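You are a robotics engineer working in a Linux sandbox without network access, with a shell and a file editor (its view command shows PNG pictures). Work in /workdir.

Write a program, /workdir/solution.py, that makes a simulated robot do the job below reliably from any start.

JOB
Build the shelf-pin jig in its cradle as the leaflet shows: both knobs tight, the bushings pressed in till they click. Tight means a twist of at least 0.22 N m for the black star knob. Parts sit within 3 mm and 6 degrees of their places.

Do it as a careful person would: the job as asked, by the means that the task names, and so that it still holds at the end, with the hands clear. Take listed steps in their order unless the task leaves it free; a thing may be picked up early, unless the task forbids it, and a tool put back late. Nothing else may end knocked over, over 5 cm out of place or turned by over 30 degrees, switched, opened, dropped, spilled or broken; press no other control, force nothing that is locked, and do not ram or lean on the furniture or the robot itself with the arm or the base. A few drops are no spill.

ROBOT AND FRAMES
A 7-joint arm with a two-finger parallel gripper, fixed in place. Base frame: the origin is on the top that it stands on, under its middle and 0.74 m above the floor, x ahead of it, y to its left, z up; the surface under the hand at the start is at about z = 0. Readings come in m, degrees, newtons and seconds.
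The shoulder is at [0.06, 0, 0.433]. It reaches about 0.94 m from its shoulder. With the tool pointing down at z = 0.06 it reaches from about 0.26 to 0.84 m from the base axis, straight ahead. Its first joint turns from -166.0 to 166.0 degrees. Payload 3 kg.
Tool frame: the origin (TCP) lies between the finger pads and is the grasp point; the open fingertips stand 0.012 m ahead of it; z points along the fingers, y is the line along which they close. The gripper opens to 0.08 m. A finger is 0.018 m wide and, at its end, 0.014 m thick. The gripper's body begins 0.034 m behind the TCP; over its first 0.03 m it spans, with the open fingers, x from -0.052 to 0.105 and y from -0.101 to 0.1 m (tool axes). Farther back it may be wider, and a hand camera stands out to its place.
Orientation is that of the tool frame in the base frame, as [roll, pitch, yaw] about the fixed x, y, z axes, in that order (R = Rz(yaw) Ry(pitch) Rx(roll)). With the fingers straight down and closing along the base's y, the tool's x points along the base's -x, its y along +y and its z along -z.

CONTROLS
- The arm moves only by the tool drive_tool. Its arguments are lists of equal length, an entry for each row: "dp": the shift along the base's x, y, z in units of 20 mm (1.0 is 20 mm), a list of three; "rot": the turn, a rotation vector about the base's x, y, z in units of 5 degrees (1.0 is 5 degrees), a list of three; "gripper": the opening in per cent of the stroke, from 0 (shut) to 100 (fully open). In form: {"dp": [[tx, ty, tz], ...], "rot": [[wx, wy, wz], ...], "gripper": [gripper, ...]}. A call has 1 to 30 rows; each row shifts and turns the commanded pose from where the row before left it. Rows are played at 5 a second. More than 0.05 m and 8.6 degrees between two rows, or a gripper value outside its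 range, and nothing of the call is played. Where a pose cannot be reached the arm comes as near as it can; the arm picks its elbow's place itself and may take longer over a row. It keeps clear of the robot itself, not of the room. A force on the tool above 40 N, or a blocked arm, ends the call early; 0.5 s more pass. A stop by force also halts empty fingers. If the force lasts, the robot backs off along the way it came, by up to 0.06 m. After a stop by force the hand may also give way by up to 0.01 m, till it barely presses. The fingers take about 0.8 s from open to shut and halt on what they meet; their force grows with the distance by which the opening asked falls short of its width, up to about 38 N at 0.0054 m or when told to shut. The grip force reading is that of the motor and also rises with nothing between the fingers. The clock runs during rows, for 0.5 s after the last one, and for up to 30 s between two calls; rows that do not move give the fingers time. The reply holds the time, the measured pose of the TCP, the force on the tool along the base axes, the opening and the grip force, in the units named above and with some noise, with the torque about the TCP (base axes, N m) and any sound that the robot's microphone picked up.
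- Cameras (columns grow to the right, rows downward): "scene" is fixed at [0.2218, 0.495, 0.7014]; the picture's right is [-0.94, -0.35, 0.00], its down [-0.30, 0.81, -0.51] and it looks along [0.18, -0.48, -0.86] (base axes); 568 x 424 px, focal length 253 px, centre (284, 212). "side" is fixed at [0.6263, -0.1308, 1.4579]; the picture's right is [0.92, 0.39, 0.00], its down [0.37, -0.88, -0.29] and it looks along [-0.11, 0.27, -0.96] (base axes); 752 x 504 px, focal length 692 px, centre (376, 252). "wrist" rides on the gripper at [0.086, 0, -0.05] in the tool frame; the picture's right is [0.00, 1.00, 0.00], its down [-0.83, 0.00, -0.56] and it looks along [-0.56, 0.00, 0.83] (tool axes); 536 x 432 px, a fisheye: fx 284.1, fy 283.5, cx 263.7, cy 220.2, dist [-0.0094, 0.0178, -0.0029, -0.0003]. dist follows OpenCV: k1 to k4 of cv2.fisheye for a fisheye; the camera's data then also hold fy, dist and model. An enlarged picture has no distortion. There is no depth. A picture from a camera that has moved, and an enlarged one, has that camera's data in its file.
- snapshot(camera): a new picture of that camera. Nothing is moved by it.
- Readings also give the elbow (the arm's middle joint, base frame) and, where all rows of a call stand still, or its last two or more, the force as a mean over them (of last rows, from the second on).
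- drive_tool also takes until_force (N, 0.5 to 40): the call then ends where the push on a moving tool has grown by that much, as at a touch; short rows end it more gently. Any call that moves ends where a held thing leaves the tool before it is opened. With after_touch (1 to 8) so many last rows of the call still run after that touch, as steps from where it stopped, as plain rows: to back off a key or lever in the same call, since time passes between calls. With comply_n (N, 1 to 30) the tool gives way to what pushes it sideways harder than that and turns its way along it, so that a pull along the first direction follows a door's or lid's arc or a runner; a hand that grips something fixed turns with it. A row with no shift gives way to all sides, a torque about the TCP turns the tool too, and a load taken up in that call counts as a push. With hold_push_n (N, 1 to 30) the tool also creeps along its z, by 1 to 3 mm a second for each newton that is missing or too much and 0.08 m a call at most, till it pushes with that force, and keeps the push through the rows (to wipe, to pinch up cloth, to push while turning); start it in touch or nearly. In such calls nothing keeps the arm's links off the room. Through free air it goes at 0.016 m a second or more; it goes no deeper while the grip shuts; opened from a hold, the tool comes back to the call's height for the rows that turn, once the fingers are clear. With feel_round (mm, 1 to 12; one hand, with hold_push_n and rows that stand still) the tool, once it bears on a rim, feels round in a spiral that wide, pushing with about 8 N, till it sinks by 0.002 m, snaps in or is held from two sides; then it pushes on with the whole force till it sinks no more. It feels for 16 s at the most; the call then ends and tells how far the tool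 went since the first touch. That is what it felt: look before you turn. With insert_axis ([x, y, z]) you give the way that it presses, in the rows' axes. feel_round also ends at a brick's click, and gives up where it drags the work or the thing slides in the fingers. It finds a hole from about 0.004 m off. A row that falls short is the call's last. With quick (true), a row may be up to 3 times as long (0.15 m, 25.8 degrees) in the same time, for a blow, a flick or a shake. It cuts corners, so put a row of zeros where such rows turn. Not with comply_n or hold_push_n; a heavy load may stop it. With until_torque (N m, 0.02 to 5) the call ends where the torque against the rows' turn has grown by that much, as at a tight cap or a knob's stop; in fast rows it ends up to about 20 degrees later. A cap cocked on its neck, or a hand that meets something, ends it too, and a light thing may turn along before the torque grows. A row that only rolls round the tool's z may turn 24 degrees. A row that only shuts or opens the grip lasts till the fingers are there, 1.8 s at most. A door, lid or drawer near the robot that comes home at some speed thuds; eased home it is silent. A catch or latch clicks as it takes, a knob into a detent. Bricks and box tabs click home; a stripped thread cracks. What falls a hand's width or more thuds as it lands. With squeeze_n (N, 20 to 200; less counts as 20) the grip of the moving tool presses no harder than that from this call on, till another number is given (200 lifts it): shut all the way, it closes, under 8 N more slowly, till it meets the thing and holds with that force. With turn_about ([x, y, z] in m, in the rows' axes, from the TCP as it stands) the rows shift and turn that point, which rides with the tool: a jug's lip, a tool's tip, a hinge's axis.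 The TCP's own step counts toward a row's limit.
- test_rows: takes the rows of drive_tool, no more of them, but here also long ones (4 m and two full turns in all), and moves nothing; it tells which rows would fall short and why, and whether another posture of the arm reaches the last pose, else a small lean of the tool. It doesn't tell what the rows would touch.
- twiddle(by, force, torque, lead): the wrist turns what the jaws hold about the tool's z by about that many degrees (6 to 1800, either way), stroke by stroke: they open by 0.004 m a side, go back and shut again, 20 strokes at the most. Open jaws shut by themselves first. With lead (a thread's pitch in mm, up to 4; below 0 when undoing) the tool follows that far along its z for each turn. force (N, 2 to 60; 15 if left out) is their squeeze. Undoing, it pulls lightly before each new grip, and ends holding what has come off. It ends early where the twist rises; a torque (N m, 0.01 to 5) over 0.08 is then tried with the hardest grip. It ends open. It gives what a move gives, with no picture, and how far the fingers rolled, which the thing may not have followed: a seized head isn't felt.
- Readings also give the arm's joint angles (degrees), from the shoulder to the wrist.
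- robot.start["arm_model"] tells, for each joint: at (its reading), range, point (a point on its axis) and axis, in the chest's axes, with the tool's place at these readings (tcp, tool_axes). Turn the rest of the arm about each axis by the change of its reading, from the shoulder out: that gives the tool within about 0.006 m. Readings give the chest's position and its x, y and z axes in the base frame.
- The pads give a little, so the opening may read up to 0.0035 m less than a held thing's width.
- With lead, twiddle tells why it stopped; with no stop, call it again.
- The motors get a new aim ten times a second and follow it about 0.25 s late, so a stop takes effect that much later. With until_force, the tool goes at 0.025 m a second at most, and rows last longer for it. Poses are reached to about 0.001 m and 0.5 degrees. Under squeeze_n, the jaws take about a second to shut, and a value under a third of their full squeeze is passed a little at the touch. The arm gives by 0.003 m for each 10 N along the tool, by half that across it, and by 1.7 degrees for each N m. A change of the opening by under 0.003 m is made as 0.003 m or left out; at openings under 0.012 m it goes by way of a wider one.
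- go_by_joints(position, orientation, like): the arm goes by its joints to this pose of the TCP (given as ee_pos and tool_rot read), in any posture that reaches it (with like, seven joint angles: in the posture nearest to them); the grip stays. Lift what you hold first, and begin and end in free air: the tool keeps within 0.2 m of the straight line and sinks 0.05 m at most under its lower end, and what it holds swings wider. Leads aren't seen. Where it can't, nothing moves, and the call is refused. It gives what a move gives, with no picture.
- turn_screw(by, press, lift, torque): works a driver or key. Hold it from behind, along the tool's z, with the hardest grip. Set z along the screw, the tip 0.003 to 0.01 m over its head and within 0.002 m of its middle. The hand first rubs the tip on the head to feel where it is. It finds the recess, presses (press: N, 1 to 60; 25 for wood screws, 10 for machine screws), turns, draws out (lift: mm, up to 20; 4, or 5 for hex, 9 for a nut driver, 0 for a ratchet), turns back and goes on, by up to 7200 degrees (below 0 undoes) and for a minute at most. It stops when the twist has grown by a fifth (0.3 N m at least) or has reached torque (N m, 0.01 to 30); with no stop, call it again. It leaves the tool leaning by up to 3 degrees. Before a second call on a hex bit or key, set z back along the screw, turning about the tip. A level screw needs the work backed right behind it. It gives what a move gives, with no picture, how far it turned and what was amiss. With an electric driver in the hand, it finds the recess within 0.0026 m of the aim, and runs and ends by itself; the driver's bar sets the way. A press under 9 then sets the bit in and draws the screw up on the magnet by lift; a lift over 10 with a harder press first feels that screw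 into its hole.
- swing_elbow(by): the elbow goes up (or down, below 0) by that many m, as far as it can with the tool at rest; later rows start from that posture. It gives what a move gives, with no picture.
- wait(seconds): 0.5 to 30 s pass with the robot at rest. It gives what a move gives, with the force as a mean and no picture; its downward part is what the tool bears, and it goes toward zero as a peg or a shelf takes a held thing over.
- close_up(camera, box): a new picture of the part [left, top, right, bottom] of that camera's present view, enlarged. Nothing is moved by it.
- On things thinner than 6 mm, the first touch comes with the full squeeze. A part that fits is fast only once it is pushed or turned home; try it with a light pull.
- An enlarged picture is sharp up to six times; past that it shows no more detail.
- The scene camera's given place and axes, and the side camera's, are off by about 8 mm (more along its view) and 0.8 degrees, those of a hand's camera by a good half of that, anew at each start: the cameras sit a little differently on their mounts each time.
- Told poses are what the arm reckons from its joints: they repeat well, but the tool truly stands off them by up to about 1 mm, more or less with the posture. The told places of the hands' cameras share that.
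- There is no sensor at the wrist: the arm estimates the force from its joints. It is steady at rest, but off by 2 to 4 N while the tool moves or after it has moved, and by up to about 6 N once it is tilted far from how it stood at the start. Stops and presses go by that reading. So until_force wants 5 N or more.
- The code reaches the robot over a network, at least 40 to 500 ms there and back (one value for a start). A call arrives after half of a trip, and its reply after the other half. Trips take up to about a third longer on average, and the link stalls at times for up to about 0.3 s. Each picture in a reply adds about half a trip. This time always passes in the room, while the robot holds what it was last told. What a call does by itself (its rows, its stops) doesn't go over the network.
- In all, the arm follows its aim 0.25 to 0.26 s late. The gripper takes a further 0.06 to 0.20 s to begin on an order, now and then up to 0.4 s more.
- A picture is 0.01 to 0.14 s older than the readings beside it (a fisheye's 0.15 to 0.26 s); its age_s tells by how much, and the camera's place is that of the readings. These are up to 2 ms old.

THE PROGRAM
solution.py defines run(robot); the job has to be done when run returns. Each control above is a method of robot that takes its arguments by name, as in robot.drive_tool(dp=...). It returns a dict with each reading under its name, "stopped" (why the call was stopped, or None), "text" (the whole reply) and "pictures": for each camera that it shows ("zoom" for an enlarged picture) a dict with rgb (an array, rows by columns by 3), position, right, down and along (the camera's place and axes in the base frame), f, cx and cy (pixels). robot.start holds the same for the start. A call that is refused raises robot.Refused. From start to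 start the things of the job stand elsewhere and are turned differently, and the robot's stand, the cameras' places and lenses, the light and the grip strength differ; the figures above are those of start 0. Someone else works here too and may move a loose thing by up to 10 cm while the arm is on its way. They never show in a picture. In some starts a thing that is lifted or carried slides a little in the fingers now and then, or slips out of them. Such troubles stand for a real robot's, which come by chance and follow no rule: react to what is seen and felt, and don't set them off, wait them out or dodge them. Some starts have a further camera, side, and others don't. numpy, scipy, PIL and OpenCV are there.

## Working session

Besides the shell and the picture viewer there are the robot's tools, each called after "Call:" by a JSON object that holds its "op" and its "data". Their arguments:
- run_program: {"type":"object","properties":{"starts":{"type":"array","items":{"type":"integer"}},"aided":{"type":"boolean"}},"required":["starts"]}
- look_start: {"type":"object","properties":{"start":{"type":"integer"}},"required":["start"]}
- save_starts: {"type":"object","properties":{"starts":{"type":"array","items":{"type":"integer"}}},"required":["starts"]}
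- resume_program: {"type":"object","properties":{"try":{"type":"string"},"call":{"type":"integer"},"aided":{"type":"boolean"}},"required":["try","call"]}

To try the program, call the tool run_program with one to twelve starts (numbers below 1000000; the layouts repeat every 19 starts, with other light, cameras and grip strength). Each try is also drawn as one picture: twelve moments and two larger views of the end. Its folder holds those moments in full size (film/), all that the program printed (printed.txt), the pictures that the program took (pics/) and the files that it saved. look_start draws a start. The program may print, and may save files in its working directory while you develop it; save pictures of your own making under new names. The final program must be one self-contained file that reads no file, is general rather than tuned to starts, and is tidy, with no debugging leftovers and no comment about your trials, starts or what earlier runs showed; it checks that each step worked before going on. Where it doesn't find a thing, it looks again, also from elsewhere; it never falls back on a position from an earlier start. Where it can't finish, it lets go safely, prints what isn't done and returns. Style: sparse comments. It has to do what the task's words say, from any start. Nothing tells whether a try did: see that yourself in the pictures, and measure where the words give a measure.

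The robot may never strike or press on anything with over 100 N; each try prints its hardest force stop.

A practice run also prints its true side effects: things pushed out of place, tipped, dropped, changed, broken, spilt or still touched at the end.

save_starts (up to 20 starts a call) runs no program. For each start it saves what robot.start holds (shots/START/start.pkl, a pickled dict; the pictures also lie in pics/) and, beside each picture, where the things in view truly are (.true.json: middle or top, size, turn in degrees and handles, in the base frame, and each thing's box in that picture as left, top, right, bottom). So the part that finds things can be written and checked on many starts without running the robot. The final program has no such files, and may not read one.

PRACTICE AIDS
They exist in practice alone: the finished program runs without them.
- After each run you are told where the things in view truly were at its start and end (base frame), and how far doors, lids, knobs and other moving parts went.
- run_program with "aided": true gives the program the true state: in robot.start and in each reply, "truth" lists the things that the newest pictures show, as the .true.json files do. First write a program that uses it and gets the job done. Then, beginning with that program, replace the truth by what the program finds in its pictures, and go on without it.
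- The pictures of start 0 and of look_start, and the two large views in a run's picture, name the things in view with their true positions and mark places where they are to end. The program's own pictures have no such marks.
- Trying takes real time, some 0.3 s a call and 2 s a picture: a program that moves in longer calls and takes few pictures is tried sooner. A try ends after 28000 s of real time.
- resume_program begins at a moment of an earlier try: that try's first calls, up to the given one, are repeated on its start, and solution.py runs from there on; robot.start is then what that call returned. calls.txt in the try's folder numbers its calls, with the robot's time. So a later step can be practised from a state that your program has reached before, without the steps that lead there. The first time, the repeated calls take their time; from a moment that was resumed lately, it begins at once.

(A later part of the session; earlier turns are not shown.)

```bash
cd /workdir; cat src/i_job.py
```

```text
# ---------------------------------------------------------------- the job

FENCE_SEAT = (0, 18.85, 25)
PLATE_SEAT = (0, -18, 19)
WASHER_HEIGHT, KNOB_HEIGHT, BUSHING_HEIGHT, PIN_HEIGHT = 28, 42, 7, 11
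THREAD_LENGTH, THREAD_PITCH = 8.5 * MM, 1.25 * MM
KNOB_STROKE, KNOB_TORQUE, PRESS_FORCE = 216, 0.33, 33
KNOB_GRASP = Pose(about(2, 90) @ about(0, 180), np.array([0, -1.2, 7]) * MM).inverse()


class Job:
    def __init__(self, robot):
        self.scene = Scene()
        self.arm = Arm(robot, self.scene)
        self.lookout = Lookout(self.arm)
        self.handler = Handler(self.arm, self.lookout)

    def steps(self):
        step = functools.partial
        steps = [("finding the parts", self.lookout.survey), ("fence", self.set_fence), ("guide plate", self.set_plate)]
        steps += [(f"washer {k}", step(self.set_washer, x)) for k, x in enumerate(FENCE.studs, 1)]
        steps += [(f"knob {k}", step(self.set_knob, x)) for k, x in enumerate(FENCE.studs, 1)]
        for k, hole in enumerate(PLATE.bushing_holes, 1):
            steps += [(f"bushing {k}", step(self.set_bushing, hole)), (f"pressing bushing {k}", self.press_bushing)]
        return steps + [("index pin", self.set_pin)]

    def attempt(self, step, times=8):
        for self.handler.setbacks in range(times):
            try:
                self.look_for_dropped()
                step()
                return True
            except (Trouble, self.arm.robot.Refused) as trouble:
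                LOG("TROUBLE", trouble)
                print(f"Trouble: {trouble}.")
        return False

    def look_for_dropped(self):
        dropped, self.arm.dropped = self.arm.dropped, None
        if dropped:
            self.arm.grip(dropped.shape.width + 12 * MM)
            if isinstance(dropped.shape, Turned):
                self.lookout.inspect(dropped.pose.p)

    def build(self):
        steps = self.steps()
        while steps and self.attempt(steps[0][1]):
            LOG("DONE", steps[0][0])
            steps.pop(0)
        if not self.attempt(self.put_down, 3):
            self.attempt(self.let_go, 1)
        self.attempt(self.stand_clear, 3)
        print("Not done: " + ", ".join(name for name, _ in steps) + "." if steps else "The jig is built.")

    def put_down(self):
        if self.arm.load:
            self.handler.park()

    def let_go(self):
        """Lowers the held part onto whatever is under it."""
        arm = self.arm
        for _ in range(20):
            if not arm.load or not arm.move(arm.pose.lifted(-0.03), 0.01, rest=0, until_force=7):
                break
        if arm.load:
            self.handler.release()

    def stand_clear(self):
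        arm = self.arm
        arm.withdraw()
        joints = arm.overhead(arm.joints, 0.3)
        if joints is not None:
            arm.travel(forward(joints)[0], joints)

    def seat_on(self, base, x, y, z):
        return self.scene.all(base)[0].pose @ level(x * MM, y * MM, z * MM)

    def clear_cradle(self):
        """Takes away the small parts that the fence and the plate would meet or cover."""
        cradle, scene = self.lookout.cradle.pose, self.scene

        def in_the_way():
            return [thing for thing in scene.strays()
                    if in_box(cradle.local(thing.balls[:, :3]), box_mm(-146, 146, -38, 38, 0, 99)).any()]

        for _ in range(8):
            if not in_the_way():
                return
            self.put_down()
            self.lookout.inspect(in_the_way()[0].pose.p)
            for thing in [thing for thing in in_the_way() if not thing.guesses][:1]:
                self.handler.take(thing)
                self.handler.park()
        raise Trouble("the cradle could not be cleared")

    def stroke_cost(self, tool):
        """How much a stroke of screwing from this pose would be hampered."""
        joints = self.arm.posture(tool)
        if joints is None:
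            return 0
        swept = [placed(PALM, tool.turned(about(2, roll))) for roll in range(0, KNOB_STROKE, 12)]
        return (max(0, joints[6] + KNOB_STROKE + 15 - JOINT_HIGH[6]) / 4
                + max(0, 8 - self.scene.clearance(np.concatenate(swept)) / MM))

    def bring(self, seat, yaws, height):
        """Brings the held part over its seat; returns the seat, turned as the part will go in."""
        arm = self.arm
        tools = [seat @ level(0, 0, 9 * MM, yaw) @ arm.load.pose.inverse() for yaw in yaws]
        options = [(self.stroke_cost(tool) if arm.load.shape is KNOB else 0, tool) for tool in tools]
        tool = self.handler.approach(options, hand(arm.width, arm.width + 8 * MM), height=height)
        LOG("bring", tool, arm.joints)
        return Pose((tool @ arm.load.pose).R, seat.p)

    def aim(self, pose, speed, **options):
        """Moves the held part to the pose."""
        return self.arm.move(pose @ self.arm.load.pose.inverse(), speed, **options)

    def check_ready(self):
        self.handler.check_hold()
        if not ready(self.arm.load):
            raise Trouble(f"the {self.arm.load.shape.name} has turned in the fingers")

    def lower(self, seat, entry):
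        """Lets the held part down; where it lands on a rim, entry above its seat, it feels its way in."""
        arm, end = self.arm, seat.lifted(-1 * MM)
        fingers = placed(hand(arm.width, arm.width + 8 * MM), arm.load.pose.inverse())

        def stuck():
            return arm.carried()[0].pose.p[2] > max(seat.p[2] + entry - 4 * MM, end.p[2] + 2 * MM)

        while self.scene.clearance(placed(fingers, end)) < 2 * MM and end.p[2] < seat.p[2] + 8.5 * MM:
            end = end.lifted(0.5 * MM)
        self.aim(seat.lifted(entry + 4 * MM), 0.03)
        if self.aim(end.lifted(3 * MM), 0.01, rest=0, until_force=7):
            self.aim(end, 0.004, until_force=7)
        for spiral in (3, 5):
            if stuck():
                arm.stay(2, hold_push_n=8, feel_round=spiral, insert_axis=[0, 0, -1])
                LOG("  felt", (arm.carried()[0].pose.p - seat.p) / MM)
        LOG("  lowered", (arm.carried()[0].pose.p - seat.p) / MM)
        if stuck():
            raise Trouble(f"the {arm.load.shape.name} did not go in")

    def set_bar(self, shape, seat, yaws, entry):
        self.handler.fetch(shape)
        turned = self.bring(seat, yaws, 0.06)
        self.aim(turned.lifted(entry + 25 * MM), 0.08)
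        self.check_ready()
        self.lower(turned, entry)
        self.handler.release(14 * MM)
        thing, views = self.lookout.locate(shape)
        off = turned.inverse() @ thing.pose
        LOG("seated", off)
        if norm(off.p) > 3.5 * MM or off.tilt > 3 or min(angle(off.R[:, 0], heading(yaw)) for yaw in yaws) > 1.5:
            raise Trouble(f"the {shape.name} does not sit right")
        thing.pose = fit(shape, seat, views, [3, 1.5, 1], [2, 2, 0, 0, 0, 1], view_slack=0.3 * MM).pose
        LOG("  level", seat.inverse() @ thing.pose)
        thing.fitted = True

    def set_fence(self):
        self.clear_cradle()
        self.set_bar(FENCE, self.seat_on(CRADLE, *FENCE_SEAT), (0, 180), 11 * MM)

    def set_plate(self):
        self.clear_cradle()
        self.set_bar(PLATE, self.seat_on(FENCE, *PLATE_SEAT), (0,), 27 * MM)

    def line_up(self, shape, base, seat, entry):
        """Holds such a part just over its seat on the base; returns the seat as seen from there."""
        arm, base = self.arm, self.scene.all(base)[0]
        self.handler.fetch(shape)
        seat = self.bring(seat, range(0, 360, 15), 0.065)
        mouth = seat.p + UP * (entry + shape.bounds[0, 2])
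        arm.stay()
        views = [arm.close_up(mouth, 25 * MM)]
        self.aim(seat.lifted(entry + 16 * MM), 0.08, rest=2)
        views.append(arm.close_up(mouth, 25 * MM))
        self.check_ready()
        others = [thing for thing in self.scene.things if thing.fitted and thing is not base] + arm.carried()
        found = fit(base.shape, base.pose, views, [3, 1.5, 0.7], [2, 2, 0.3, 0, 0, 0], view_slack=0, behind=others)
        LOG("target", (found.pose.p - base.pose.p) / MM, found.score)
        return seat.moved(found.pose.p - base.pose.p)

    def seen_in(self, shape, seat, views, above):
        """Notes the part that the views show in the seat, or up to so far above it; returns it or None."""
        pose, score = best_of(
            fit(shape, seat @ level(0, 0, rise, spin), views, [3, 1.5, 1], [0.3, 0.3, 3, 0.5, 0.5, 6], view_slack=0.2 * MM)
            for spin in shape.spins for rise in np.arange(0, above + MM, 4 * MM))
        off = seat.local(pose.p)
        LOG("seen in", off / MM, pose.tilt, score)
        if score < 0.5 or norm(off[:2]) > 2.5 * MM or not -4 * MM < off[2] < above + 2 * MM:
            return None
        for thing in self.scene.strays():
            if norm((thing.pose.p - pose.p)[:2]) < 10 * MM:
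                self.scene.forget(thing)
        return self.scene.add(shape, pose)

    def confirm(self, shape, seat, above=0.0):
        """Looks whether such a part is in the seat: from where the hand is, then from elsewhere."""
        arm = self.arm
        arm.withdraw()
        arm.stay()
        near = norm(arm.pose.p - seat.p) < 0.15 and arm.preview(arm.pose).shows(seat.p)
        return (near and self.seen_in(shape, seat, [arm.close_up(seat.p, 32 * MM)], above)
                or self.seen_in(shape, seat, self.lookout.inspect(seat.p), above))

    def left_in(self, shape, seat, above=0.0):
        """The part that a setback has left in the seat, if any."""
        return self.handler.setbacks and not self.arm.load and self.confirm(shape, seat, above)

    def set_small(self, shape, base, place, entry):
        seat = self.seat_on(base, *place)
        thing = self.left_in(shape, seat)
        if not thing:
            seat = self.line_up(shape, base, seat, entry)
            self.arm.clicks = 0
            self.lower(seat, entry)
            self.handler.release(8 * MM)
            thing = self.confirm(shape, seat)
        if not thing:
            raise Trouble(f"the {shape.name} does not sit right")
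        thing.fitted = True

    def set_washer(self, x):
        self.set_small(WASHER, FENCE, (x, 0, WASHER_HEIGHT), 15 * MM)

    def set_bushing(self, hole):
        self.set_small(BUSHING, PLATE, (*hole, BUSHING_HEIGHT), 10 * MM)

    def set_pin(self):
        self.set_small(PIN, PLATE, (*PLATE.pin_hole, PIN_HEIGHT), 13 * MM)

    def stroke(self, knob, grasp, push=0.0):
        """Turns the gripped knob by one stroke and lets go; tells whether it took the full twist."""
        arm = self.arm
        way = [knob.pose @ level(0, 0, -roll / 360 * THREAD_PITCH - push, -roll) @ grasp
               for roll in np.linspace(0, KNOB_STROKE, 31)[1:]]
        before = arm.twist
        arm.follow(way, until_torque=KNOB_TORQUE)
        LOG("  stroke", (arm.pose.p - way[-1].p) / MM, before, arm.twist, arm.width / MM, arm.joints[6])
        turned = arm.pose @ grasp.inverse()
        knob.pose = level(*knob.pose.p[:2], knob.pose.p[2] - (knob.pose.yaw - turned.yaw + 5) % 360 / 360 * THREAD_PITCH,
                          turned.yaw)
        tight = "torque" in arm.stopped
        arm.grip(KNOB.width + 12 * MM)
        return tight

    def start_knob(self, seat):
        """Sets a knob on the stud and turns it into the thread."""
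        arm = self.arm
        seat = self.line_up(KNOB, FENCE, seat, THREAD_LENGTH)
        self.aim(seat.lifted(THREAD_LENGTH + 5 * MM), 0.03)
        self.aim(seat, 0.006, until_force=6)
        LOG("  landed", (arm.carried()[0].pose.p - seat.p) / MM)
        if arm.carried()[0].pose.p[2] > seat.p[2] + THREAD_LENGTH + 0.8 * MM:
            arm.stay(2, hold_push_n=6, feel_round=2, insert_axis=[0, 0, -1])
            LOG("  felt", (arm.carried()[0].pose.p - seat.p) / MM)
        knob, grasp = self.scene.add(KNOB, Pose(seat.R, arm.carried()[0].pose.p)), arm.load.pose.inverse()
        arm.load = None
        self.stroke(knob, grasp, 1.5 * MM)
        return self.confirm(KNOB, seat, THREAD_LENGTH)

    def screw_down(self, knob, seat):
        arm = self.arm
        tools = [knob.pose.turned(about(2, spin)) @ KNOB_GRASP.turned(about(2, side))
                 for spin in range(0, 360, 72) for side in (0, 180)]
        arm.grip(KNOB.width + 12 * MM)
        tool = self.handler.approach([(self.stroke_cost(tool), tool) for tool in tools], hand(arm.width), [knob])
        self.handler.close_in(tool)
        grasp, first = knob.pose.inverse() @ tool, knob.pose.yaw
        for _ in range(15):
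            arm.grip(0)
            if arm.width < 0.8 * KNOB.width:
                break
            if self.stroke(knob, grasp):
                return True
            back = 72 * round((first - knob.pose.yaw + 20) % 360 / 72 - 0.28)
            knob.pose = level(*knob.pose.p[:2], max(knob.pose.p[2], seat.p[2]), knob.pose.yaw + back)
            arm.follow([knob.pose.turned(about(2, min(0, roll))) @ grasp for roll in range(8 - back, 9, 8)])
        return False

    def set_knob(self, x):
        seat = self.seat_on(FENCE, x, 0, KNOB_HEIGHT)
        knob = self.left_in(KNOB, seat, THREAD_LENGTH) or self.start_knob(seat)
        if not knob:
            raise Trouble("the knob did not catch on its stud")
        knob.pose = level(*knob.pose.p, knob.pose.yaw)
        knob = self.screw_down(knob, seat) and self.confirm(KNOB, seat)
        if not knob:
            raise Trouble("the knob is not down and tight")
        knob.fitted = True

    def press_bushing(self):
        """Presses the newest bushing home with the shut fingertips."""
        arm, bushing = self.arm, [thing for thing in self.scene.all(BUSHING) if thing.fitted][-1]
        touch = bushing.pose.p + UP * (BUSHING.bounds[1, 2] + FINGER[:, 2].max())
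        arm.withdraw()
        arm.grip(0)
        yaws = bearing(-arm.pose.R[:, 0]) + np.arange(0, 360, 15)
        tool = self.handler.approach([(0, Pose(tool_axes(yaw), touch)) for yaw in yaws], hand(0), [bushing], 0.05)
        arm.move(tool.lifted(6 * MM), 0.06)
        arm.move(tool.lifted(-16 * MM), 0.005, until_force=PRESS_FORCE)
        sunk = tool.p[2] - arm.pose.p[2]
        arm.withdraw()
        LOG("pressed", sunk / MM, arm.clicks)
        if not arm.clicks:
            raise Trouble("the bushing did not click")


def run(robot):
    Job(robot).build()
```

```bash
cd /workdir; cat src/a_geometry.py src/b_arm_model.py src/f_arm.py
```

```text
"""Builds the shelf-pin jig: fence, guide plate, washers, knobs, bushings, index pin."""
import functools
import heapq
import itertools
from collections import namedtuple

import cv2
import numpy as np
from scipy import ndimage
from scipy.spatial.transform import Rotation

MM = 0.001
UP = np.array([0.0, 0.0, 1.0])
DOWN = np.diag([-1.0, 1.0, -1.0])


class Trouble(Exception):
    """A step did not work out."""


# ---------------------------------------------------------------- geometry

def norm(v):
    return np.linalg.norm(v, axis=-1)


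def unit(v):
    v = np.asarray(v, float)
    return v / (norm(v)[..., None] + 1e-12)


def about(axis, degrees):
    a = np.radians(degrees)
    m = np.zeros(np.shape(a) + (3, 3))
    i, j = (axis + 1) % 3, (axis + 2) % 3
    m[..., axis, axis] = 1
    m[..., i, i] = m[..., j, j] = np.cos(a)
    m[..., j, i], m[..., i, j] = np.sin(a), -np.sin(a)
    return m


def turn(vector):
    return cv2.Rodrigues(np.asarray(vector, float))[0]


def turn_of(matrix):
    return Rotation.from_matrix(matrix).as_rotvec()


def angle(a, b):
    return np.degrees(np.arctan2(norm(np.cross(a, b)), np.sum(np.multiply(a, b), -1)))


def swing(a, b):
    """The shortest turn from direction a to direction b."""
    axis = np.cross(a, b)
    if norm(axis) < 1e-9:
        axis = np.cross(a, [1.0, 0.1, 0.0])
    return turn(unit(axis) * np.radians(angle(a, b)))


def bearing(v):
    return np.degrees(np.arctan2(v[1], v[0]))


def heading(degrees):
    return about(2, degrees)[..., 0]


def tool_axes(yaw, pitch=0.0, lean=0.0):
    """Fingers down; the camera looks toward yaw, and pitch lifts the camera's side."""
    return about(2, yaw) @ DOWN @ about(1, pitch) @ about(0, lean)


class Pose(namedtuple("Pose", "R p")):
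    def __matmul__(self, other):
        return Pose(self.R @ other.R, self.R @ other.p + self.p)

    def __call__(self, points):
        return np.asarray(points) @ self.R.T + self.p

    def local(self, points):
        return (np.asarray(points) - self.p) @ self.R

    def inverse(self):
        return Pose(self.R.T, -self.p @ self.R)

    def moved(self, shift):
        return Pose(self.R, self.p + shift)

    def lifted(self, height):
        return self.moved(UP * height)

    def turned(self, axes):
        return Pose(self.R @ axes, self.p)

    @property
    def yaw(self):
        return bearing(self.R[:, 0])

    @property
    def axis(self):
        return self.R[:, 2]

    @property
    def tilt(self):
        return angle(self.axis, UP)


def level(x, y, z, yaw=0.0):
    return Pose(about(2, yaw), np.array([x, y, z], float))


def between(a, b, share):
    return Pose(turn(turn_of(b.R @ a.R.T) * share) @ a.R, a.p + (b.p - a.p) * share)


def cheapest(options, surcharge):
    """Yields the options (cost, item) by cost plus surcharge, which is None for what won't do."""
    heap = [(cost, k, False, item) for k, (cost, item) in enumerate(options)]
    heapq.heapify(heap)
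    while heap:
        cost, k, judged, item = heapq.heappop(heap)
        if judged:
            yield item
        elif (extra := surcharge(item)) is not None:
            heapq.heappush(heap, (cost + extra, k, True, item))


def in_box(points, box, margin=0.0):
    low, high = box
    return np.all((points > low - margin) & (points < high + margin), axis=-1)


def box_mm(x0, x1, y0, y1, z0, z1):
    return np.sort([[x0, y0, z0], [x1, y1, z1]], axis=0) * MM

# ---------------------------------------------------------------- the arm's build

SHOULDER = np.array([0.06, 0.0, 0.433])
UPPER_ARM, FOREARM, CRANK, WRIST_CRANK, HAND_LENGTH = 0.316, 0.384, 0.0825, 0.088, 0.207
JOINT_LOW = np.array([-164.0, -99, -164, 6, -164, -33, -209])
JOINT_HIGH = np.array([164.0, 99, 164, 174, 164, 179, 119])
STROKE = 80 * MM
STAND = box_mm(-197, 152, -127, 222, 70, 101)


def forward(joints):
    """The tool's pose, and balls (x, y, z, radius) round the elbow, forearm and wrist."""
    upper = about(2, joints[0]) @ about(1, joints[1]) @ about(2, joints[2])
    elbow = Pose(upper @ about(1, joints[3]), SHOULDER + upper @ [CRANK, 0, UPPER_ARM])
    wrist = Pose(elbow.R @ about(2, joints[4]), elbow([-CRANK, 0, FOREARM]))
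    head = wrist.R @ about(1, joints[5])
    tool = Pose(head @ about(2, joints[6]), wrist.p + head @ [-WRIST_CRANK, 0, HAND_LENGTH])
    centres = np.r_[elbow([[0, 0.05, 0], [0, -0.05, 0], [-CRANK, 0, 0.08]]),
                    wrist([[0, 0, -0.22], [0, 0.04, -0.15], [0, 0.07, -0.08], [0, 0.07, 0], [0, 0.01, 0]])]
    return tool, np.c_[centres, np.full(len(centres), 0.07)]


def postures(tool, step=3.0):
    """Every set of joint angles that reaches the pose, over a sweep of the last joint."""
    q7 = np.arange(JOINT_LOW[6] + 1, JOINT_HIGH[6], step)
    head = tool.R @ about(2, -q7)
    span = SHOULDER - (tool.p - tool.axis * HAND_LENGTH + head[:, :, 0] * WRIST_CRANK)
    a, b = np.hypot(UPPER_ARM, CRANK), np.hypot(FOREARM, CRANK)
    cos4 = (norm(span) ** 2 - a * a - b * b) / (2 * a * b)
    q4 = np.degrees(np.arccos(np.clip(cos4, -1, 1)) + np.arctan(CRANK / UPPER_ARM) + np.arctan(CRANK / FOREARM))
    from_forearm = about(1, -q4) @ [-CRANK, 0, -UPPER_ARM] - [-CRANK, 0, FOREARM]
    from_head = np.einsum("nij,ni->nj", head, span)
    sin5 = -from_head[:, 1] / from_forearm[:, 0]
    ok = (abs(cos4) < 1) & (abs(sin5) < 1)
    q4, q7, head, u, v, sin5 = (x[ok] for x in (q4, q7, head, from_forearm, from_head, sin5))
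    found = []
    for q5 in np.degrees([np.arcsin(sin5), np.pi - np.arcsin(sin5)]):
        q6 = np.degrees(np.arctan2(u[:, 0] * np.cos(np.radians(q5)), u[:, 2]) - np.arctan2(v[:, 0], v[:, 2]))
        m = head @ about(1, -q6) @ about(2, -q5) @ about(1, -q4)
        for s in (1, -1):
            first = np.degrees([np.arctan2(s * m[:, 1, 2], s * m[:, 0, 2]), s * np.arccos(np.clip(m[:, 2, 2], -1, 1)),
                                np.arctan2(s * m[:, 2, 1], -s * m[:, 2, 0])])
            found.append(np.stack([*first, q4, q5, q6, q7], 1))
    middle = (JOINT_LOW + JOINT_HIGH) / 2
    joints = (np.concatenate(found) - middle + 180) % 360 - 180 + middle
    return joints[joint_room(joints).min(1) > 3]


def joint_room(joints):
    return np.minimum(joints - JOINT_LOW, JOINT_HIGH - joints)


def strain(joints):
    """How awkward postures are: near a limit, stretched out, or twisted."""
    limits = (np.maximum(0, 20 - joint_room(joints)) ** 2).sum(-1) / 60
    stretched = np.maximum(0, 50 - joints[..., 3]) ** 2 / 100
    return limits + stretched + (joints[..., 2] / 60) ** 2 + (joints[..., 4] / 90) ** 2


def skin(box, spacing, radius=0.0):
    """Balls that cover a box's faces."""
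    axes = [np.linspace(a, b, int(np.ceil((b - a) / (spacing * MM))) + 1) for a, b in box.T]
    points = np.array(list(itertools.product(*axes)))
    points = points[~in_box(points, box, -1e-6)]
    return np.c_[points, np.full(len(points), radius * MM)]


def placed(balls, pose):
    return np.c_[pose(balls[:, :3]), balls[:, 3]]


FINGER = np.r_[skin(box_mm(-9, 9, 0, 14, -8, 12), 5), skin(box_mm(-10, 10, 4, 21, -14, -14), 7),
               skin(box_mm(-11, 11, 0, 27, -30, -21), 11)]
PALM = np.r_[
    skin(box_mm(-19, 19, -101, 101, -100, -35), 13, 4),
    skin(box_mm(-52, -25, -16, 16, -78, -44), 11, 2),
    placed(skin(box_mm(-12, 12, -13, 13, -24, 0), 12, 3), Pose(about(1, -34), np.array([0.086, 0, -0.05]))),
    np.array([[0, 0, -130, 52], [0, 0, -180, 58], [0, 0, -230, 60], [0, -60, -130, 36], [0, 80, -105, 22]]) * MM]


def hand(*openings):
    fingers = [(FINGER + [0, opening / 2, 0, 0]) * [1, side, 1, 1] for opening in openings for side in (1, -1)]
    return np.concatenate([*fingers, PALM])


# ---------------------------------------------------------------- moving

class Arm:
    """The robot's controls, and ways for it that keep clear of the scene."""

    def __init__(self, robot, scene):
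        self.robot, self.scene = robot, scene
        self.load, self.dropped, self.clicks = None, None, 0
        self.read(robot.start)
        self.opening = self.width
        self.eye = Eye(robot.snapshot(camera="wrist")["pictures"]["wrist"], self.pose)

    def read(self, reply):
        axes = Rotation.from_euler("xyz", reply["tool_rot"], degrees=True).as_matrix()
        self.pose = Pose(axes, np.array(reply["ee_pos"], float))
        self.joints = np.array(reply["joint angles"], float)
        self.width, self.stopped = reply["gripper_width"], reply.get("stopped") or ""
        self.twist = reply["wrist_torque"][2]
        self.clicks += any(sound in line for line in reply.get("text", "").splitlines()
                           for sound in ("snap", "click") if line.startswith("heard"))
        if self.load and (self.width < self.load.shape.width / 4 or "left the tool" in self.stopped):
            lost, self.load = self.carried()[0], None
            self.dropped = self.scene.add(lost.shape, level(*lost.pose.p[:2], 15 * MM, lost.pose.yaw), [lost.shape] * 9)
            raise Trouble(f"the {lost.shape.name} slipped out of the fingers")

    def rows(self, way):
        legs = list(zip([self.pose, *way], way))
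        return dict(dp=[((b.p - a.p) / 0.02).tolist() for a, b in legs],
                    rot=[(np.degrees(turn_of(b.R @ a.R.T)) / 5).tolist() for a, b in legs],
                    gripper=[min(100.0, float(100 * self.opening / STROKE))] * len(legs))

    def follow(self, way, **options):
        """Passes through the poses, five a second; tells whether nothing stopped it."""
        for first in range(0, len(way), 30):
            self.read(self.robot.drive_tool(**self.rows(way[first:first + 30]), **options))
            if self.stopped:
                return False
        return True

    def straight(self, goal, speed, rest=0):
        twist = np.degrees(norm(turn_of(goal.R @ self.pose.R.T)))
        count = int(np.clip(np.ceil(max(5 * norm(goal.p - self.pose.p) / speed, twist / 7)), 1, 30 - rest))
        return [between(self.pose, goal, min(1.0, (k + 1) / count)) for k in range(count + rest)]

    def move(self, goal, speed=0.12, rest=1, **options):
        return self.follow(self.straight(goal, speed, rest), **options)

    def stay(self, rows=1, **options):
        self.move(self.pose, rest=rows - 1, **options)

    def can_follow(self, way):
        return "fall short" not in self.robot.test_rows(**self.rows(way))["text"]

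    def grip(self, opening):
        self.opening = min(opening, STROKE)
        self.stay()

    def snapshot(self):
        picture = self.robot.snapshot(camera="wrist")["pictures"]["wrist"]
        return View(picture, self.eye, self.eye.note(picture, self.pose), self.width)

    def preview(self, tool):
        return View(self.eye.lens, self.eye, tool @ self.eye.told_mount, self.width)

    def close_up(self, points, margin):
        """An enlarged picture of the points and the margin round them."""
        lens = self.preview(self.pose)
        pixels = lens.project(np.reshape(points, (-1, 1, 3)) + margin * np.r_[lens.camera.R.T, -lens.camera.R.T])
        low, high = pixels.min((0, 1)), pixels.max((0, 1))
        size = np.array([lens.width, lens.height])
        half = np.clip((high - low) / 2, 30, size / 2)
        middle = np.clip((low + high) / 2, half, size - half)
        box = [int(v) for v in np.r_[middle - half, middle + half]]
        picture = self.robot.close_up(camera="wrist", box=box)["pictures"]["zoom"]
        return View(picture, self.eye, self.eye.note(picture, self.pose), self.width)

    def body(self):
        """The hand and what it holds, in the tool's frame."""
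        return np.r_[hand(self.width), self.load.balls] if self.load else hand(self.width)

    def carried(self):
        return [Thing(self.load.shape, self.pose @ self.load.pose)] if self.load else []

    def least_gap(self, body, way, ignore=()):
        """The clearance along straight legs through the given poses."""
        poses = [between(a, b, share) for a, b in zip(way, way[1:])
                 for share in np.linspace(0, 1, int(norm(b.p - a.p) / 0.012) + 2)]
        return min(self.scene.clearance(placed(body, pose), ignore, 10 * MM) for pose in poses)

    def withdraw(self):
        """Goes from among the things into free air."""
        body, start = self.body(), self.pose
        if self.scene.room(placed(body, start)) > 22 * MM:
            return
        ways = [(k + height * 10, [start, start.moved(back * 0.04), start.moved(back * 0.04).lifted(height)])
                for k, back in enumerate((UP, -start.axis) if self.load else (-start.axis, UP))
                for height in (0.03, 0.07, 0.12)]
        for rise, reach, way in itertools.product((0.03, 0.015), (0.04, 0.08, 0.13), heading(np.arange(0, 360, 45))):
            aside = start.lifted(rise).moved(way * reach)
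            ways.append((3 + 10 * reach - 30 * rise, [start, start.lifted(rise), aside, aside.lifted(0.12)]))

        def surcharge(way):
            if self.posture(way[-1]) is None:
                return None
            gap = self.least_gap(body, [between(*way[:2], 0.3), *way[1:]])
            return max(0, 6 - gap / MM) + max(0, 38 - self.scene.room(placed(body, way[-1])) / MM) / 5

        way = next(cheapest(ways, surcharge), ways[0][1])
        for before, pose in zip(way, way[1:]):
            if not self.move(pose, 0.06 if before is start else 0.12, rest=0):
                raise Trouble("the hand is caught")

    def links_room(self, joints):
        links = forward(joints)[1]
        return min(self.scene.room(links[:3], [self.scene.stand]), self.scene.room(links[3:]),
                   links[:, 0].min() + 0.22)

    def posture(self, tool, near=None, pull=0.003):
        """The easiest joint angles that reach the pose with the links clear, or None."""
        options = postures(tool)
        cost = strain(options) + pull * norm(options - (self.joints if near is None else near))
        for joints in options[np.argsort(cost)][:60:3]:
            if self.links_room(joints) > 5 * MM:
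                return joints
        return None

    def posture_along(self, way):
        """Joint angles for the way's first pose from which the arm gets through all of it, or None."""
        options = postures(way[0], 12)
        for first in options[np.argsort(strain(options))][:8]:
            joints = first
            for tool in way:
                before, joints = joints, self.posture(tool, joints, 0.3)
                if joints is None or abs(joints - before).max() > 35:
                    break
            else:
                return first
        return None

    def route(self, goal):
        """Joint angles to pass through on a clear way to the goal's, or None."""
        body = self.body()

        def room(joints):
            return min(self.scene.room(placed(body, forward(joints)[0])), self.links_room(joints) + 15 * MM)

        def clear(a, b):
            least = min(room(a), room(b))
            need = min(25 * MM, least - 0.3 * abs(least)) - 0.5 * MM
            steps = np.linspace(a, b, int(abs(b - a).sum() / 7) + 3)[1:-1]
            return all(room(joints) >= need for joints in (*steps[2::4], *steps))

        def vias(joints):
            for reach, height in itertools.product((0.62, 0.5), (0.14, 0.2, 0.3, 0.42, 0.55)):
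                via = self.overhead(joints, height, reach)
                yield via if via is not None and room(via) > 30 * MM and clear(joints, via) else None

        if clear(self.joints, goal):
            return [goal]
        ends = [self.joints], [goal]
        for pair in zip(vias(self.joints), vias(goal)):
            for side, via in enumerate(pair):
                for other in () if via is None else ends[1 - side]:
                    if clear(via, other):
                        way = [other, via] if side else [via, other]
                        return [stop for stop in way if stop is not self.joints and stop is not goal] + [goal]
                ends[side].extend([via] * (via is not None))
        return None

    def overhead(self, joints, height, reach=0.62):
        """A posture near the given one with the hand at that height, out in the open."""
        tool = forward(joints)[0]
        out = (tool.p - SHOULDER) * [1, 1, 0]
        place = SHOULDER * [1, 1, 0] + unit(out) * np.clip(norm(out), 0.82 - reach + height / 2, reach) + UP * height
        return self.posture(Pose(swing(tool.axis, -UP) @ tool.R, place), joints, 0.1)

    def travel(self, tool, joints=None):
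        """Goes to the pose through free air; tells whether it could."""
        self.withdraw()
        joints = self.posture(tool) if joints is None else joints
        way = None if joints is None else self.route(joints)
        for stop in way or ():
            legs = int(abs(stop - self.joints)[:6].max() / 55) + 1
            for like in np.linspace(self.joints, stop, legs + 1)[1:]:
                pose = tool if np.allclose(like, joints) else forward(like)[0]
                angles = Rotation.from_matrix(pose.R).as_euler("xyz", degrees=True)
                before = self.pose
                try:
                    self.read(self.robot.go_by_joints(position=pose.p.tolist(), orientation=angles.tolist(),
                                                      like=like.tolist()))
                except self.robot.Refused:
                    return False
                if self.stopped:
                    self.stay(4)
                    self.back_off(before)
        return bool(way)

    def back_off(self, before):
        """After a bump: goes back a little and keeps out of that place."""
        bump = self.pose
        self.move(between(bump, before, min(1.0, 0.08 / (norm(before.p - bump.p) + 1e-6))), 0.05)
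        self.scene.add(Board("bump", 60, 60, 100), level(*(bump.p + unit(bump.p - before.p) * 0.1)))
        raise Trouble("the arm met something on its way")

    def look_at(self, point, distance, yaws=range(0, 360, 30), slants=(0, 15, 30, 45), ignore=()):
        """Brings the camera to that distance from the point, with a free sight of it."""
        mount, body, options = self.eye.mount, self.body(), []
        sight = mount.R @ unit([0, -0.1, 1])
        for yaw, slant in itertools.product(yaws, slants):
            axes = tool_axes(yaw, angle(sight, UP) - slant)
            tool = Pose(axes, point - axes @ (mount.p + sight * distance))
            joints = self.posture(tool) if self.scene.room(placed(body, tool)) > 25 * MM else None
            if joints is not None:
                cost = strain(joints) + abs(joints - self.joints).max() / 60 + abs(slant - slants[0]) / 8
                options.append((cost, tool, joints))
        around = point + 25 * MM * heading(np.arange(0, 360, 90))
        ignore = [*ignore, *(thing for thing in self.scene.things if thing.shape.bounds[1, 2] < 45 * MM)]
        for _, tool, joints in sorted(options, key=lambda option: option[0]):
            if not self.scene.hides(tool(mount.p), around, ignore).any() and self.travel(tool, joints):
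                self.stay()
                return True
        return False
```

```bash
cd /workdir; cat src/h_handling.py src/e_scene.py
```

```text
# ---------------------------------------------------------------- taking and putting

def upright_pitch(axis):
    """The tool's pitch at which an axis, given in the tool's frame, stands upright."""
    return np.degrees(np.arctan2(axis[0], -axis[2]))


def ready(load):
    """Whether a part is held so that it can be built in."""
    axis = load.pose.axis
    if load.shape is PIN:
        return abs(axis[1]) < 0.1 and -38 < upright_pitch(axis) < 66
    return angle(axis, -UP) < (10 if isinstance(load.shape, Turned) else 4)


def squared(shape, held):
    """A part's pose in the tool's frame once the pads have closed on it."""
    side, height = (held.axis, shape.grip_height) if isinstance(shape, Turned) else (held.R[:, 1], 0)
    axes = swing(side, side * ([0, 1, 0] if abs(side[1]) > 0.7 else [1, 0, 1])) @ held.R
    return Pose(axes, held(UP * height) * [1, 0, 1] - axes[:, 2] * height)


def as_it_lies(pose):
    """A bar's pose with the side that is up counted as its top."""
    return min((pose.turned(about(0, roll)) for roll in range(0, 360, 90)), key=lambda turned: turned.tilt)


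def round_grasps(thing):
    """Ways (cost, tool pose) to take a small part; those that let it be set upright come first."""
    shape, pose = thing.shape, thing.pose
    point = pose(UP * shape.grip_height)
    first = bearing(pose.axis) if 10 < pose.tilt < 170 else pose.yaw
    for yaw, pitch in itertools.product(first + np.arange(0, 360, 9), (0, 12, -12, 22, -22, -28, 32, 40, 47)):
        axes = tool_axes(yaw, pitch)
        held = axes.T @ pose.R
        needed = upright_pitch(held[:, 2])
        reached = np.clip(needed, -30, 64 if shape is PIN else 48)
        cost = (abs(needed - reached) / 3 + (abs(pitch) + abs(reached)) / 25 + abs(held[1, 2]) * 25
                + 3 * (not ready(Thing(shape, Pose(held, point)))))
        if shape is KNOB:
            cost += 0.5 * abs(np.sin(np.radians(5 * bearing(held[1]))))
        for rise, aside in itertools.product((0, 1.5, 3, 5, 7), (0, 3, -3)):
            tool = Pose(axes, point - axes @ [aside * MM, 0, shape.grip_depth] + UP * rise * MM)
            if in_box(tool.local(point), box_mm(-6.5, 6.5, -1, 1, -5, 11.1)):
                yield cost + rise / 4 + abs(aside) / 3, tool


def bar_grasps(thing):
    """Ways (cost, tool pose) to take the fence or the plate across its width."""
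    shape, pose = thing.shape, as_it_lies(thing.pose)
    for yaw, along, pitch, lean, rise in itertools.product(
            (0, 180), (0, 12, -12, 25, -25, 40, -40), (0, 12, -12, 25, -25, 38), (0, 8, -8, 15, -15, 21, -21),
            (0, 2, -3, -6)):
        axes = pose.R @ tool_axes(yaw, pitch, lean)
        point = pose([along * MM, 0, shape.grip_height + rise * MM])
        loss = rise + shape.width / MM / 2 * np.tan(np.radians(abs(lean)))
        cost = abs(along) / 12 + abs(pitch) / 8 + abs(lean) / 3 + 3 * bool(pitch or lean) + abs(loss) / 2
        if loss < 6:
            yield cost, Pose(axes, point - axes[:, 2] * shape.grip_depth)


def rolling_ways(pose):
    """Ways for the tool that roll the fence, which lies on its side, up by a stud."""
    ground = level(*pose.p[:2], pose.p[2] - 11 * MM, bearing(pose.axis))
    for y, pitch in itertools.product(FENCE.studs, (44, 36)):
        grasp = Pose(tool_axes(0, pitch), np.array([48, 0, 17]) * MM)
        yield [(ground @ level(-13 * MM, y * MM, 0)).turned(about(1, -roll)) @ grasp
               for roll in np.linspace(0, pitch + 35, 25)]


def tumbling_ways(pose):
    """Ways for the tool that stand the upturned plate on end and lay it down on its other face.

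    On the way down, the plate pivots between the pads."""
    for yaw, pitch in itertools.product((0, 180), (40, 28)):
        ground, way = level(*pose.p, pose.yaw + yaw), []
        for rise in range(0, 181, 3):
            foot = np.array([np.interp(rise, [0, 90], [-138, 138]), 0, np.interp(rise, [90, 110], [2.5, 1])])
            axes = tool_axes(0, np.interp(rise, [0, 114, 170], [pitch, pitch - 114, 0]))
            way.append(ground @ Pose(axes, (foot + about(1, -rise) @ [262, 0, 0]) * MM - axes @ [-4 * MM, 0, 7 * MM]))
        yield way


class Handler:
    """Takes parts, puts them down, and brings them over their places."""

    def __init__(self, arm, lookout):
        self.arm, self.lookout, self.scene = arm, lookout, arm.scene
        self.setbacks, self.dice = 0, np.random.default_rng(0)

    def whim(self):
        """A cost that varies the choices once a step keeps failing."""
        return self.dice.random() * max(0, self.setbacks - 1)

    def approach(self, options, body, ignore=(), height=0.065):
        """Goes to hover over the best of the options (cost, tool pose), and returns that pose."""
        arm, scene = self.arm, self.scene

        def hover(tool):
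            return tool.moved((UP if arm.load else -tool.axis) * height)

        def surcharge(tool):
            balls = placed(body, tool)
            if scene.clearance(balls, ignore, 2 * MM) < 0.8 * MM or np.min(balls[:, 2] - balls[:, 3]) < 0.8 * MM:
                return None
            joints = arm.posture(tool)
            if joints is None or arm.posture(hover(tool), joints, 1) is None:
                return None
            gap = arm.least_gap(body, [hover(tool), tool], ignore) / MM
            return None if gap < 0.8 else 6 / gap + strain(joints) / 2 + abs(joints - arm.joints).max() / 200

        for tool in itertools.islice(cheapest([(cost + self.whim(), tool) for cost, tool in options], surcharge), 12):
            if (arm.travel(hover(tool), arm.posture(hover(tool), arm.posture(tool), 1))
                    and arm.can_follow(arm.straight(tool, 0.2))):
                return tool
        raise Trouble("there is no room for the hand")

    def reach_round(self, thing):
        """Brings the open fingers round the part."""
        arm, shape = self.arm, thing.shape
        small = isinstance(shape, Turned)
        arm.withdraw()
        arm.grip(shape.width + (12 if small and thing.pose.tilt < 10 else 16) * MM)
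        tool = self.approach((round_grasps if small else bar_grasps)(thing), hand(arm.opening, shape.width), [thing])
        LOG("grasp", thing, "tool", tool, arm.joints)
        arm.stay()
        view = arm.close_up(thing.pose.p, 35 * MM) if small else arm.snapshot()
        found = fit(shape, thing.pose, [view], [4, 2, 1], [3, 3, 0.3, 0, 0, 1])
        LOG("last look", found)
        if found.score < 0.36:
            self.lookout.notice(arm.snapshot())
            raise Trouble(f"the {shape.name} is not where it was")
        tool = found.pose @ thing.pose.inverse() @ tool
        thing.pose = found.pose
        self.close_in(tool)

    def close_in(self, tool):
        arm = self.arm
        if arm.move(tool.moved(-20 * MM * tool.axis), 0.025, rest=0, until_force=9):
            arm.move(tool, 0.012, until_force=7)
        if norm(arm.pose.p - tool.p) > 3 * MM:
            raise Trouble("the fingers did not get round the part")

    def take(self, thing):
        arm, shape = self.arm, thing.shape
        self.reach_round(thing)
        opening = arm.opening
        held = arm.pose.inverse() @ thing.pose
        arm.grip(0)
        LOG("gripped", arm.width / MM, held)
        if not 0.7 * shape.width < arm.width < shape.width + 6 * MM:
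            arm.grip(opening)
            raise Trouble(f"the fingers missed the {shape.name}")
        self.scene.forget(thing)
        arm.load = Thing(shape, squared(shape, held))
        arm.withdraw()
        self.check_hold()

    def check_hold(self):
        """Sees how the part lies in the fingers now."""
        arm, shape = self.arm, self.arm.load.shape
        arm.stay()
        small = isinstance(shape, Turned)
        view = arm.close_up(arm.pose(UP * 8 * MM), 28 * MM) if small else arm.snapshot()
        view.told = arm.eye.told_mount
        guesses = []
        for pitch, slide in itertools.product((0, 6, -6, 13, -13, 25, -25) if small else (0, 4, -4), (0, 4, 8)):
            start = Pose(about(1, pitch), UP * slide * MM) @ arm.load.pose
            pose, score = fit(shape, start, [view], [4, 2, 1], [2, 1, 2, small, 4, 8 * small], view_slack=0)
            guesses.append(Fit(pose, score - angle(pose.axis, arm.load.pose.axis) / 300))
        rough = best_of(guesses)
        found = fit(shape, rough.pose, [view], [1, 0.7, 0.5], [1, 1, 1, small / 4, 4, 4 * small], view_slack=0)
        LOG("in hand", found, found.pose.axis, arm.width / MM)
        if found.score > 0.3:
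            arm.load.pose = found.pose

    def release(self, by=10 * MM):
        """Opens the fingers; the part is part of the scene again."""
        arm = self.arm
        thing = self.scene.add(arm.load.shape, arm.pose @ arm.load.pose)
        arm.load = None
        arm.grip(arm.width + by)
        return thing

    def stance(self):
        """The tool's pose over the origin that sets the held part down most nearly upright."""
        load, body, options = self.arm.load, hand(self.arm.width, self.arm.width + 12 * MM), []
        for pitch, lean in itertools.product(range(-40, 56), range(-21, 22, 3)):
            tool = Pose(tool_axes(0, pitch, lean), np.zeros(3))
            part_low, hand_low = (np.min(balls[:, :3] @ tool.R[2] - balls[:, 3]) for balls in (load.balls, body))
            fall = max(0, part_low - hand_low + 1.5 * MM)
            part = tool @ load.pose if isinstance(load.shape, Turned) else as_it_lies(tool @ load.pose)
            cost = part.tilt / 3 + fall / MM / 2 + abs(pitch) / 60 + abs(lean) / 10
            options.append((cost, tool.lifted(fall - part_low)))
        return min(options, key=lambda option: option[0])[1]

    def park(self):
        """Sets the held part down on a free, handy piece of the table."""
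        arm, scene, stance = self.arm, self.scene, self.stance()
        body = np.r_[hand(arm.width, arm.width + 12 * MM), placed(arm.load.balls, Pose(np.eye(3), stance.R[2] * MM))]
        options = []
        for spot in self.lookout.spots(0.1) * [1, 1, 0]:
            if 0.33 < norm(spot) < 0.72:
                free = scene.clearance(np.array([[*spot[:2], 0.01, 0], [*spot[:2], 0.15, 0.08]]), most=0.13)
                cost = 8 * abs(norm(spot) - 0.52) + 2 * norm(spot - arm.pose.p) - 50 * free
                for yaw in range(0, 360, 30) if free > 0.04 else ():
                    tool = level(*spot, yaw) @ stance
                    part = placed(arm.load.balls, tool)
                    if scene.on_table(part[:, :3], 0.04).all():
                        end_on = abs((tool @ arm.load.pose).R[:, 0] @ unit(spot)) if arm.load.shape is PLATE else 0
                        options.append((cost - 200 * scene.clearance(part) + 4 * end_on, tool))
        tool = self.approach(options, body)
        LOG("park", tool, tool @ arm.load.pose)
        arm.stay()
        self.lookout.notice(arm.snapshot())
        if scene.clearance(placed(body, tool)) < 3 * MM:
            raise Trouble("the place for setting down is taken")
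        arm.move(tool.lifted(0.04), rest=0)
        if arm.move(tool.lifted(8 * MM), 0.02, rest=0, until_force=8):
            arm.move(tool.lifted(-1 * MM), 0.006, until_force=6)
        thing = self.release(12 * MM)
        arm.withdraw()
        return thing

    def turn_up(self, thing):
        """Turns the fallen fence or plate right side up where it lies; tells whether there was room."""
        arm, scene = self.arm, self.scene
        ways, width = (rolling_ways, 8 * MM) if thing.shape is FENCE else (tumbling_ways, PLATE.width)
        arm.withdraw()
        arm.grip(width + 16 * MM)
        body = hand(arm.opening, width)
        for way in ways(thing.pose):
            hover = way[0].moved(-0.06 * way[0].axis)
            if min(scene.clearance(placed(body, tool), [thing]) for tool in (hover, *way)) < 8 * MM:
                continue
            joints = arm.posture_along([hover, *way])
            if joints is not None and arm.travel(hover, joints) and arm.can_follow(way[::3]):
                LOG("turn up", way[0], arm.joints)
                self.close_in(way[0])
                arm.grip(0)
                LOG("gripped", arm.width / MM)
                if abs(arm.width - width) < 4 * MM:
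                    arm.follow(way[1:])
                arm.grip(width + 16 * MM)
                return True
        return False

    def choose(self, shape):
        """A part of that shape, freshly looked at."""
        if not isinstance(shape, Turned):
            return self.lookout.locate(shape)[0]

        def promise(thing):
            return (-4 * thing.chance(shape) - 3 * self.scene.on_plate(thing) + (thing.pose.tilt > 10)
                    + norm(thing.pose.p - self.arm.pose.p) + self.whim())

        for _ in range(12):
            if not self.lookout.candidates(shape):
                self.lookout.search(shape)
            point = min(self.lookout.candidates(shape), key=promise).pose.p
            self.lookout.inspect(point)
            near = [thing for thing in self.lookout.candidates(shape)
                    if not thing.guesses and norm(thing.pose.p - point) < 0.06]
            if near:
                return min(near, key=promise)
        raise Trouble(f"no {shape.name} was found")

    def fetch(self, shape):
        """Ends holding such a part, ready to be built in."""
        arm = self.arm
        for _ in range(6):
            if arm.load and not (arm.load.shape is shape and ready(arm.load)):
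                self.park()
            if not arm.load:
                thing = self.choose(shape)
                fallen = shape in (FENCE, PLATE) and thing.pose.tilt > 45 and as_it_lies(thing.pose).tilt < 3
                if fallen and self.turn_up(thing):
                    continue
                self.take(thing)
            if ready(arm.load):
                return
        raise Trouble(f"the {shape.name} could not be set upright")


# ---------------------------------------------------------------- what stands where

class Stand(Shape):
    """The robot's own stand, camera pole and lowest links."""
    name = "stand"
    boxes = [STAND]
    cylinders = [(0, 0, 125, 0, 25), (0, 0, 105, 0, 70), (-160, 180, 40, 100, 900), (-10, 0, 100, 100, 230),
                 (60, 0, 80, 100, 330), (60, 0, 125, 330, 500)]
    marks = [np.r_[circle(128, 0, ANY).point, circle(128, 25, ANY).point]]


class Walls(Shape):
    """Whatever may stand behind the table, at its ends, or well in front of it."""
    name, marks = "walls", ()

    def __init__(self, top):
        self.top = top[:, :2]
        self.bounds = np.array([[-9.0] * 3, [9.0] * 3])

    def distance(self, points):
        return np.minimum(points[..., :2] - self.top[0] + [0, 0.3], self.top[1] - points[..., :2]).min(-1)

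    def contains(self, points, margin=0.0):
        return self.distance(points) < margin


class Thing:
    """guesses lists what a thing that was only glimpsed looked like each time."""

    def __init__(self, shape, pose, guesses=()):
        self.shape, self.pose, self.guesses = shape, pose, guesses
        self.fitted = False

    @property
    def balls(self):
        return placed(self.shape.balls, self.pose)

    def chance(self, shape):
        """How likely it is to be such a part."""
        if self.guesses and {shape, self.shape} <= {WASHER, BUSHING, KNOB}:
            return (self.guesses.count(shape) + 0.1) / (len(self.guesses) + 2)
        return float(self.shape is shape)


class Scene:
    def __init__(self):
        self.stand, self.walls = Thing(Stand(), level(0, 0, 0)), None
        self.things = [self.stand]

    def add(self, shape, pose, guesses=()):
        self.things.append(Thing(shape, pose, guesses))
        return self.things[-1]

    def forget(self, thing):
        self.things = [other for other in self.things if other is not thing]

    def all(self, shape):
        return [thing for thing in self.things if thing.shape is shape]

    def strays(self):
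        """The small parts that are not built in yet."""
        return [thing for thing in self.things if isinstance(thing.shape, Turned) and not thing.fitted]

    def on_table(self, points, margin=0.0):
        return in_box(self.walls.pose.local(points)[..., :2], self.walls.shape.top, -margin)

    def on_plate(self, thing):
        return any(PLATE.contains(plate.pose.local(thing.pose.p) * [1, 1, 0.2], 5 * MM) for plate in self.all(PLATE))

    def clearance(self, balls, ignore=(), most=40 * MM):
        """The least gap between the balls and the things."""
        gap = most
        for thing in self.things:
            if thing not in ignore:
                local = thing.pose.local(balls[:, :3])
                near = in_box(local, thing.shape.bounds, balls[:, 3:] + max(gap, 0))
                if near.any():
                    gap = min(gap, np.min(thing.shape.distance(local[near]) - balls[near, 3]))
        return gap

    def room(self, balls, ignore=(), most=40 * MM):
        """The least gap to the things or the table."""
        return min(self.clearance(balls, ignore, most), np.min(balls[:, 2] - balls[:, 3]))

    def hides(self, camera, points, ignore=()):
        """Which points have a thing between them and the camera."""
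        hidden = np.zeros(len(points), bool)
        sight = points + np.geomspace(0.01, 1, 40)[:, None, None] * (camera - points)
        for thing in self.things:
            if thing not in ignore:
                hidden |= thing.shape.contains(thing.pose.local(sight)).any(0)
        return hidden

    def shows(self, view, points):
        shown = view.shows(points, 3 * MM)
        for leaflet in self.all(LEAFLET):
            shown &= ~LEAFLET.covers(leaflet.pose.local(points), leaflet.pose.local(view.camera.p))
        return shown


class Chart:
    """The table from above, put together from views."""
    CELL = 4 * MM

    def __init__(self, scene, views, centre, z, half=0.66):
        steps = np.arange(-half, half, self.CELL)
        self.scene, self.views = scene, views
        self.points = np.stack(np.broadcast_arrays(centre[0] + steps, centre[1] + steps[:, None], z), -1)
        sums, weights = {}, 1e-3
        for view in views:
            weight = scene.shows(view, self.points) * (0.6 / norm(self.points - view.camera.p)) ** 6
            weights = weights + weight
            for name, layer in colours(view.sample(view.project(self.points), 0.9)).items():
                sums[name] = sums.get(name, 0.3e-3) + weight * layer
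        self.layers = {name: np.float32(total / weights) for name, total in sums.items()}

    def blank(self, thing):
        """Makes the thing's place count neither for nor against what may lie under it."""
        covered = in_box(thing.pose.local(self.points)[..., :2], thing.shape.bounds[:, :2], 2 * MM)
        self.layers["wood"][covered] = 0.75 if thing.shape is PLATE else 0.3
        self.layers["table"][covered] = 0.9

    def matches(self, terms, turn_range, count):
        """The level poses at which each term's boxes best cover its material."""
        reach = max(norm(abs(box[:, :2]).max(0)) for _, boxes, _ in terms for box in boxes)
        steps = np.arange(-int(reach / self.CELL), int(reach / self.CELL) + 1) * self.CELL
        grid = np.stack(np.broadcast_arrays(steps, steps[:, None]), -1)
        yaws = np.arange(0, turn_range, 3)
        scores = np.ones((len(yaws), *self.points.shape[:2]), np.float32)
        for score, yaw in zip(scores, yaws):
            local = grid @ about(2, yaw)[:2, :2]
            for material, boxes, power in terms:
                kernel = np.float32(np.any([in_box(local, box[:, :2]) for box in boxes], 0))
                score *= cv2.filter2D(self.layers[material], -1, kernel / kernel.sum()) ** power
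        best = scores.max(0)
        for _ in range(count):
            row, column = np.unravel_index(best.argmax(), best.shape)
            yield level(*self.points[row, column, :2], 0, yaws[scores[:, row, column].argmax()])
            best[norm(self.points - self.points[row, column]) < 25 * MM] = 0

    def table(self, cradle):
        """The table top's frame, turned like the cradle, and its bounds in that frame."""
        top = np.uint8(self.layers["table"] + self.layers["wood"] > 0.8)
        top = cv2.morphologyEx(cv2.medianBlur(top, 9), cv2.MORPH_OPEN, disc(12))
        labels = top * ndimage.label(cv2.dilate(top, disc(11)))[0]
        own = np.bincount(labels[norm(self.points - cradle.p) < 0.2], minlength=2)[1:].argmax() + 1
        points = self.points[(labels == own) | (norm(self.points) < 0.1)]
        frames = [level(0, 0, 0, cradle.yaw + yaw) for yaw in range(-20, 21)]
        spans = [np.percentile(frame.local(points[::3]), [0.1, 99.9], axis=0) for frame in frames]
        return min(zip(frames, spans), key=lambda pair: np.prod(np.ptp(pair[1], axis=0)[:2]))

    def find(self, shape):
        slack = [25, 25, 0, 0, 0, 5]
        if shape is LEAFLET:
            terms = [("white", [box_mm(-205, 205, 4, 30, 0, 0)], 1), ("table", [box_mm(-205, 205, -25, -5, 0, 0)], 1),
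                     *(("table", [box_mm(s * 222, s * 250, -5, 15, 0, 0)], 1) for s in (-1, 1))]
            poses = self.matches(terms, 360, 3)
        else:
            (x0, y0, _), (x1, y1, _) = shape.bounds / MM + [[-4], [4]]
            terms = [("blue" if shape is PLATE else "wood", shape.boxes, 3),
                     ("table", [box_mm(x, x + 12 * np.sign(x), y0, y1, 0, 0) for x in (x0, x1)], 1),
                     ("table", [box_mm(x0, x1, y, y + 12 * np.sign(y), 0, 0) for y in (y0, y1)], 1)]
            poses = [pose.lifted(-shape.bounds[0, 2]).turned(lie)
                     for pose in self.matches(terms, 180, 5) for lie in shape.lies]
        if shape in (FENCE, PLATE):
            poses, slack = [pose.lifted(rise) for pose in poses for rise in (0, 12 * MM)], [25, 25, 6, 3, 3, 5]
        return best_of(fit(shape, pose, nearest(self.views, pose.p), [14, 6, 3], slack, view_slack=2 * MM,
                           behind=self.scene.all(PLATE) * (shape is REST)) for pose in poses)


def disc(radius):
    return cv2.getStructuringElement(cv2.MORPH_ELLIPSE, (2 * radius + 1,) * 2)


def best_of(fits):
    return max(fits, key=lambda found: found.score)


def nearest(views, point, count=4):
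    return sorted(views, key=lambda view: norm(view.camera.p - point) + 0.3 * ~view.shows(point))[:count]


def table_gain(views):
    pixels = np.concatenate([view.rgb[5:view.height // 2:4, 80:-80:4].reshape(-1, 3) for view in views]) + 1.0
    warm = pixels[:, 0] > 1.3 * pixels[:, 2]
    return TABLE_RGB / np.median(pixels[warm] if warm.mean() > 0.1 else pixels, 0)
```

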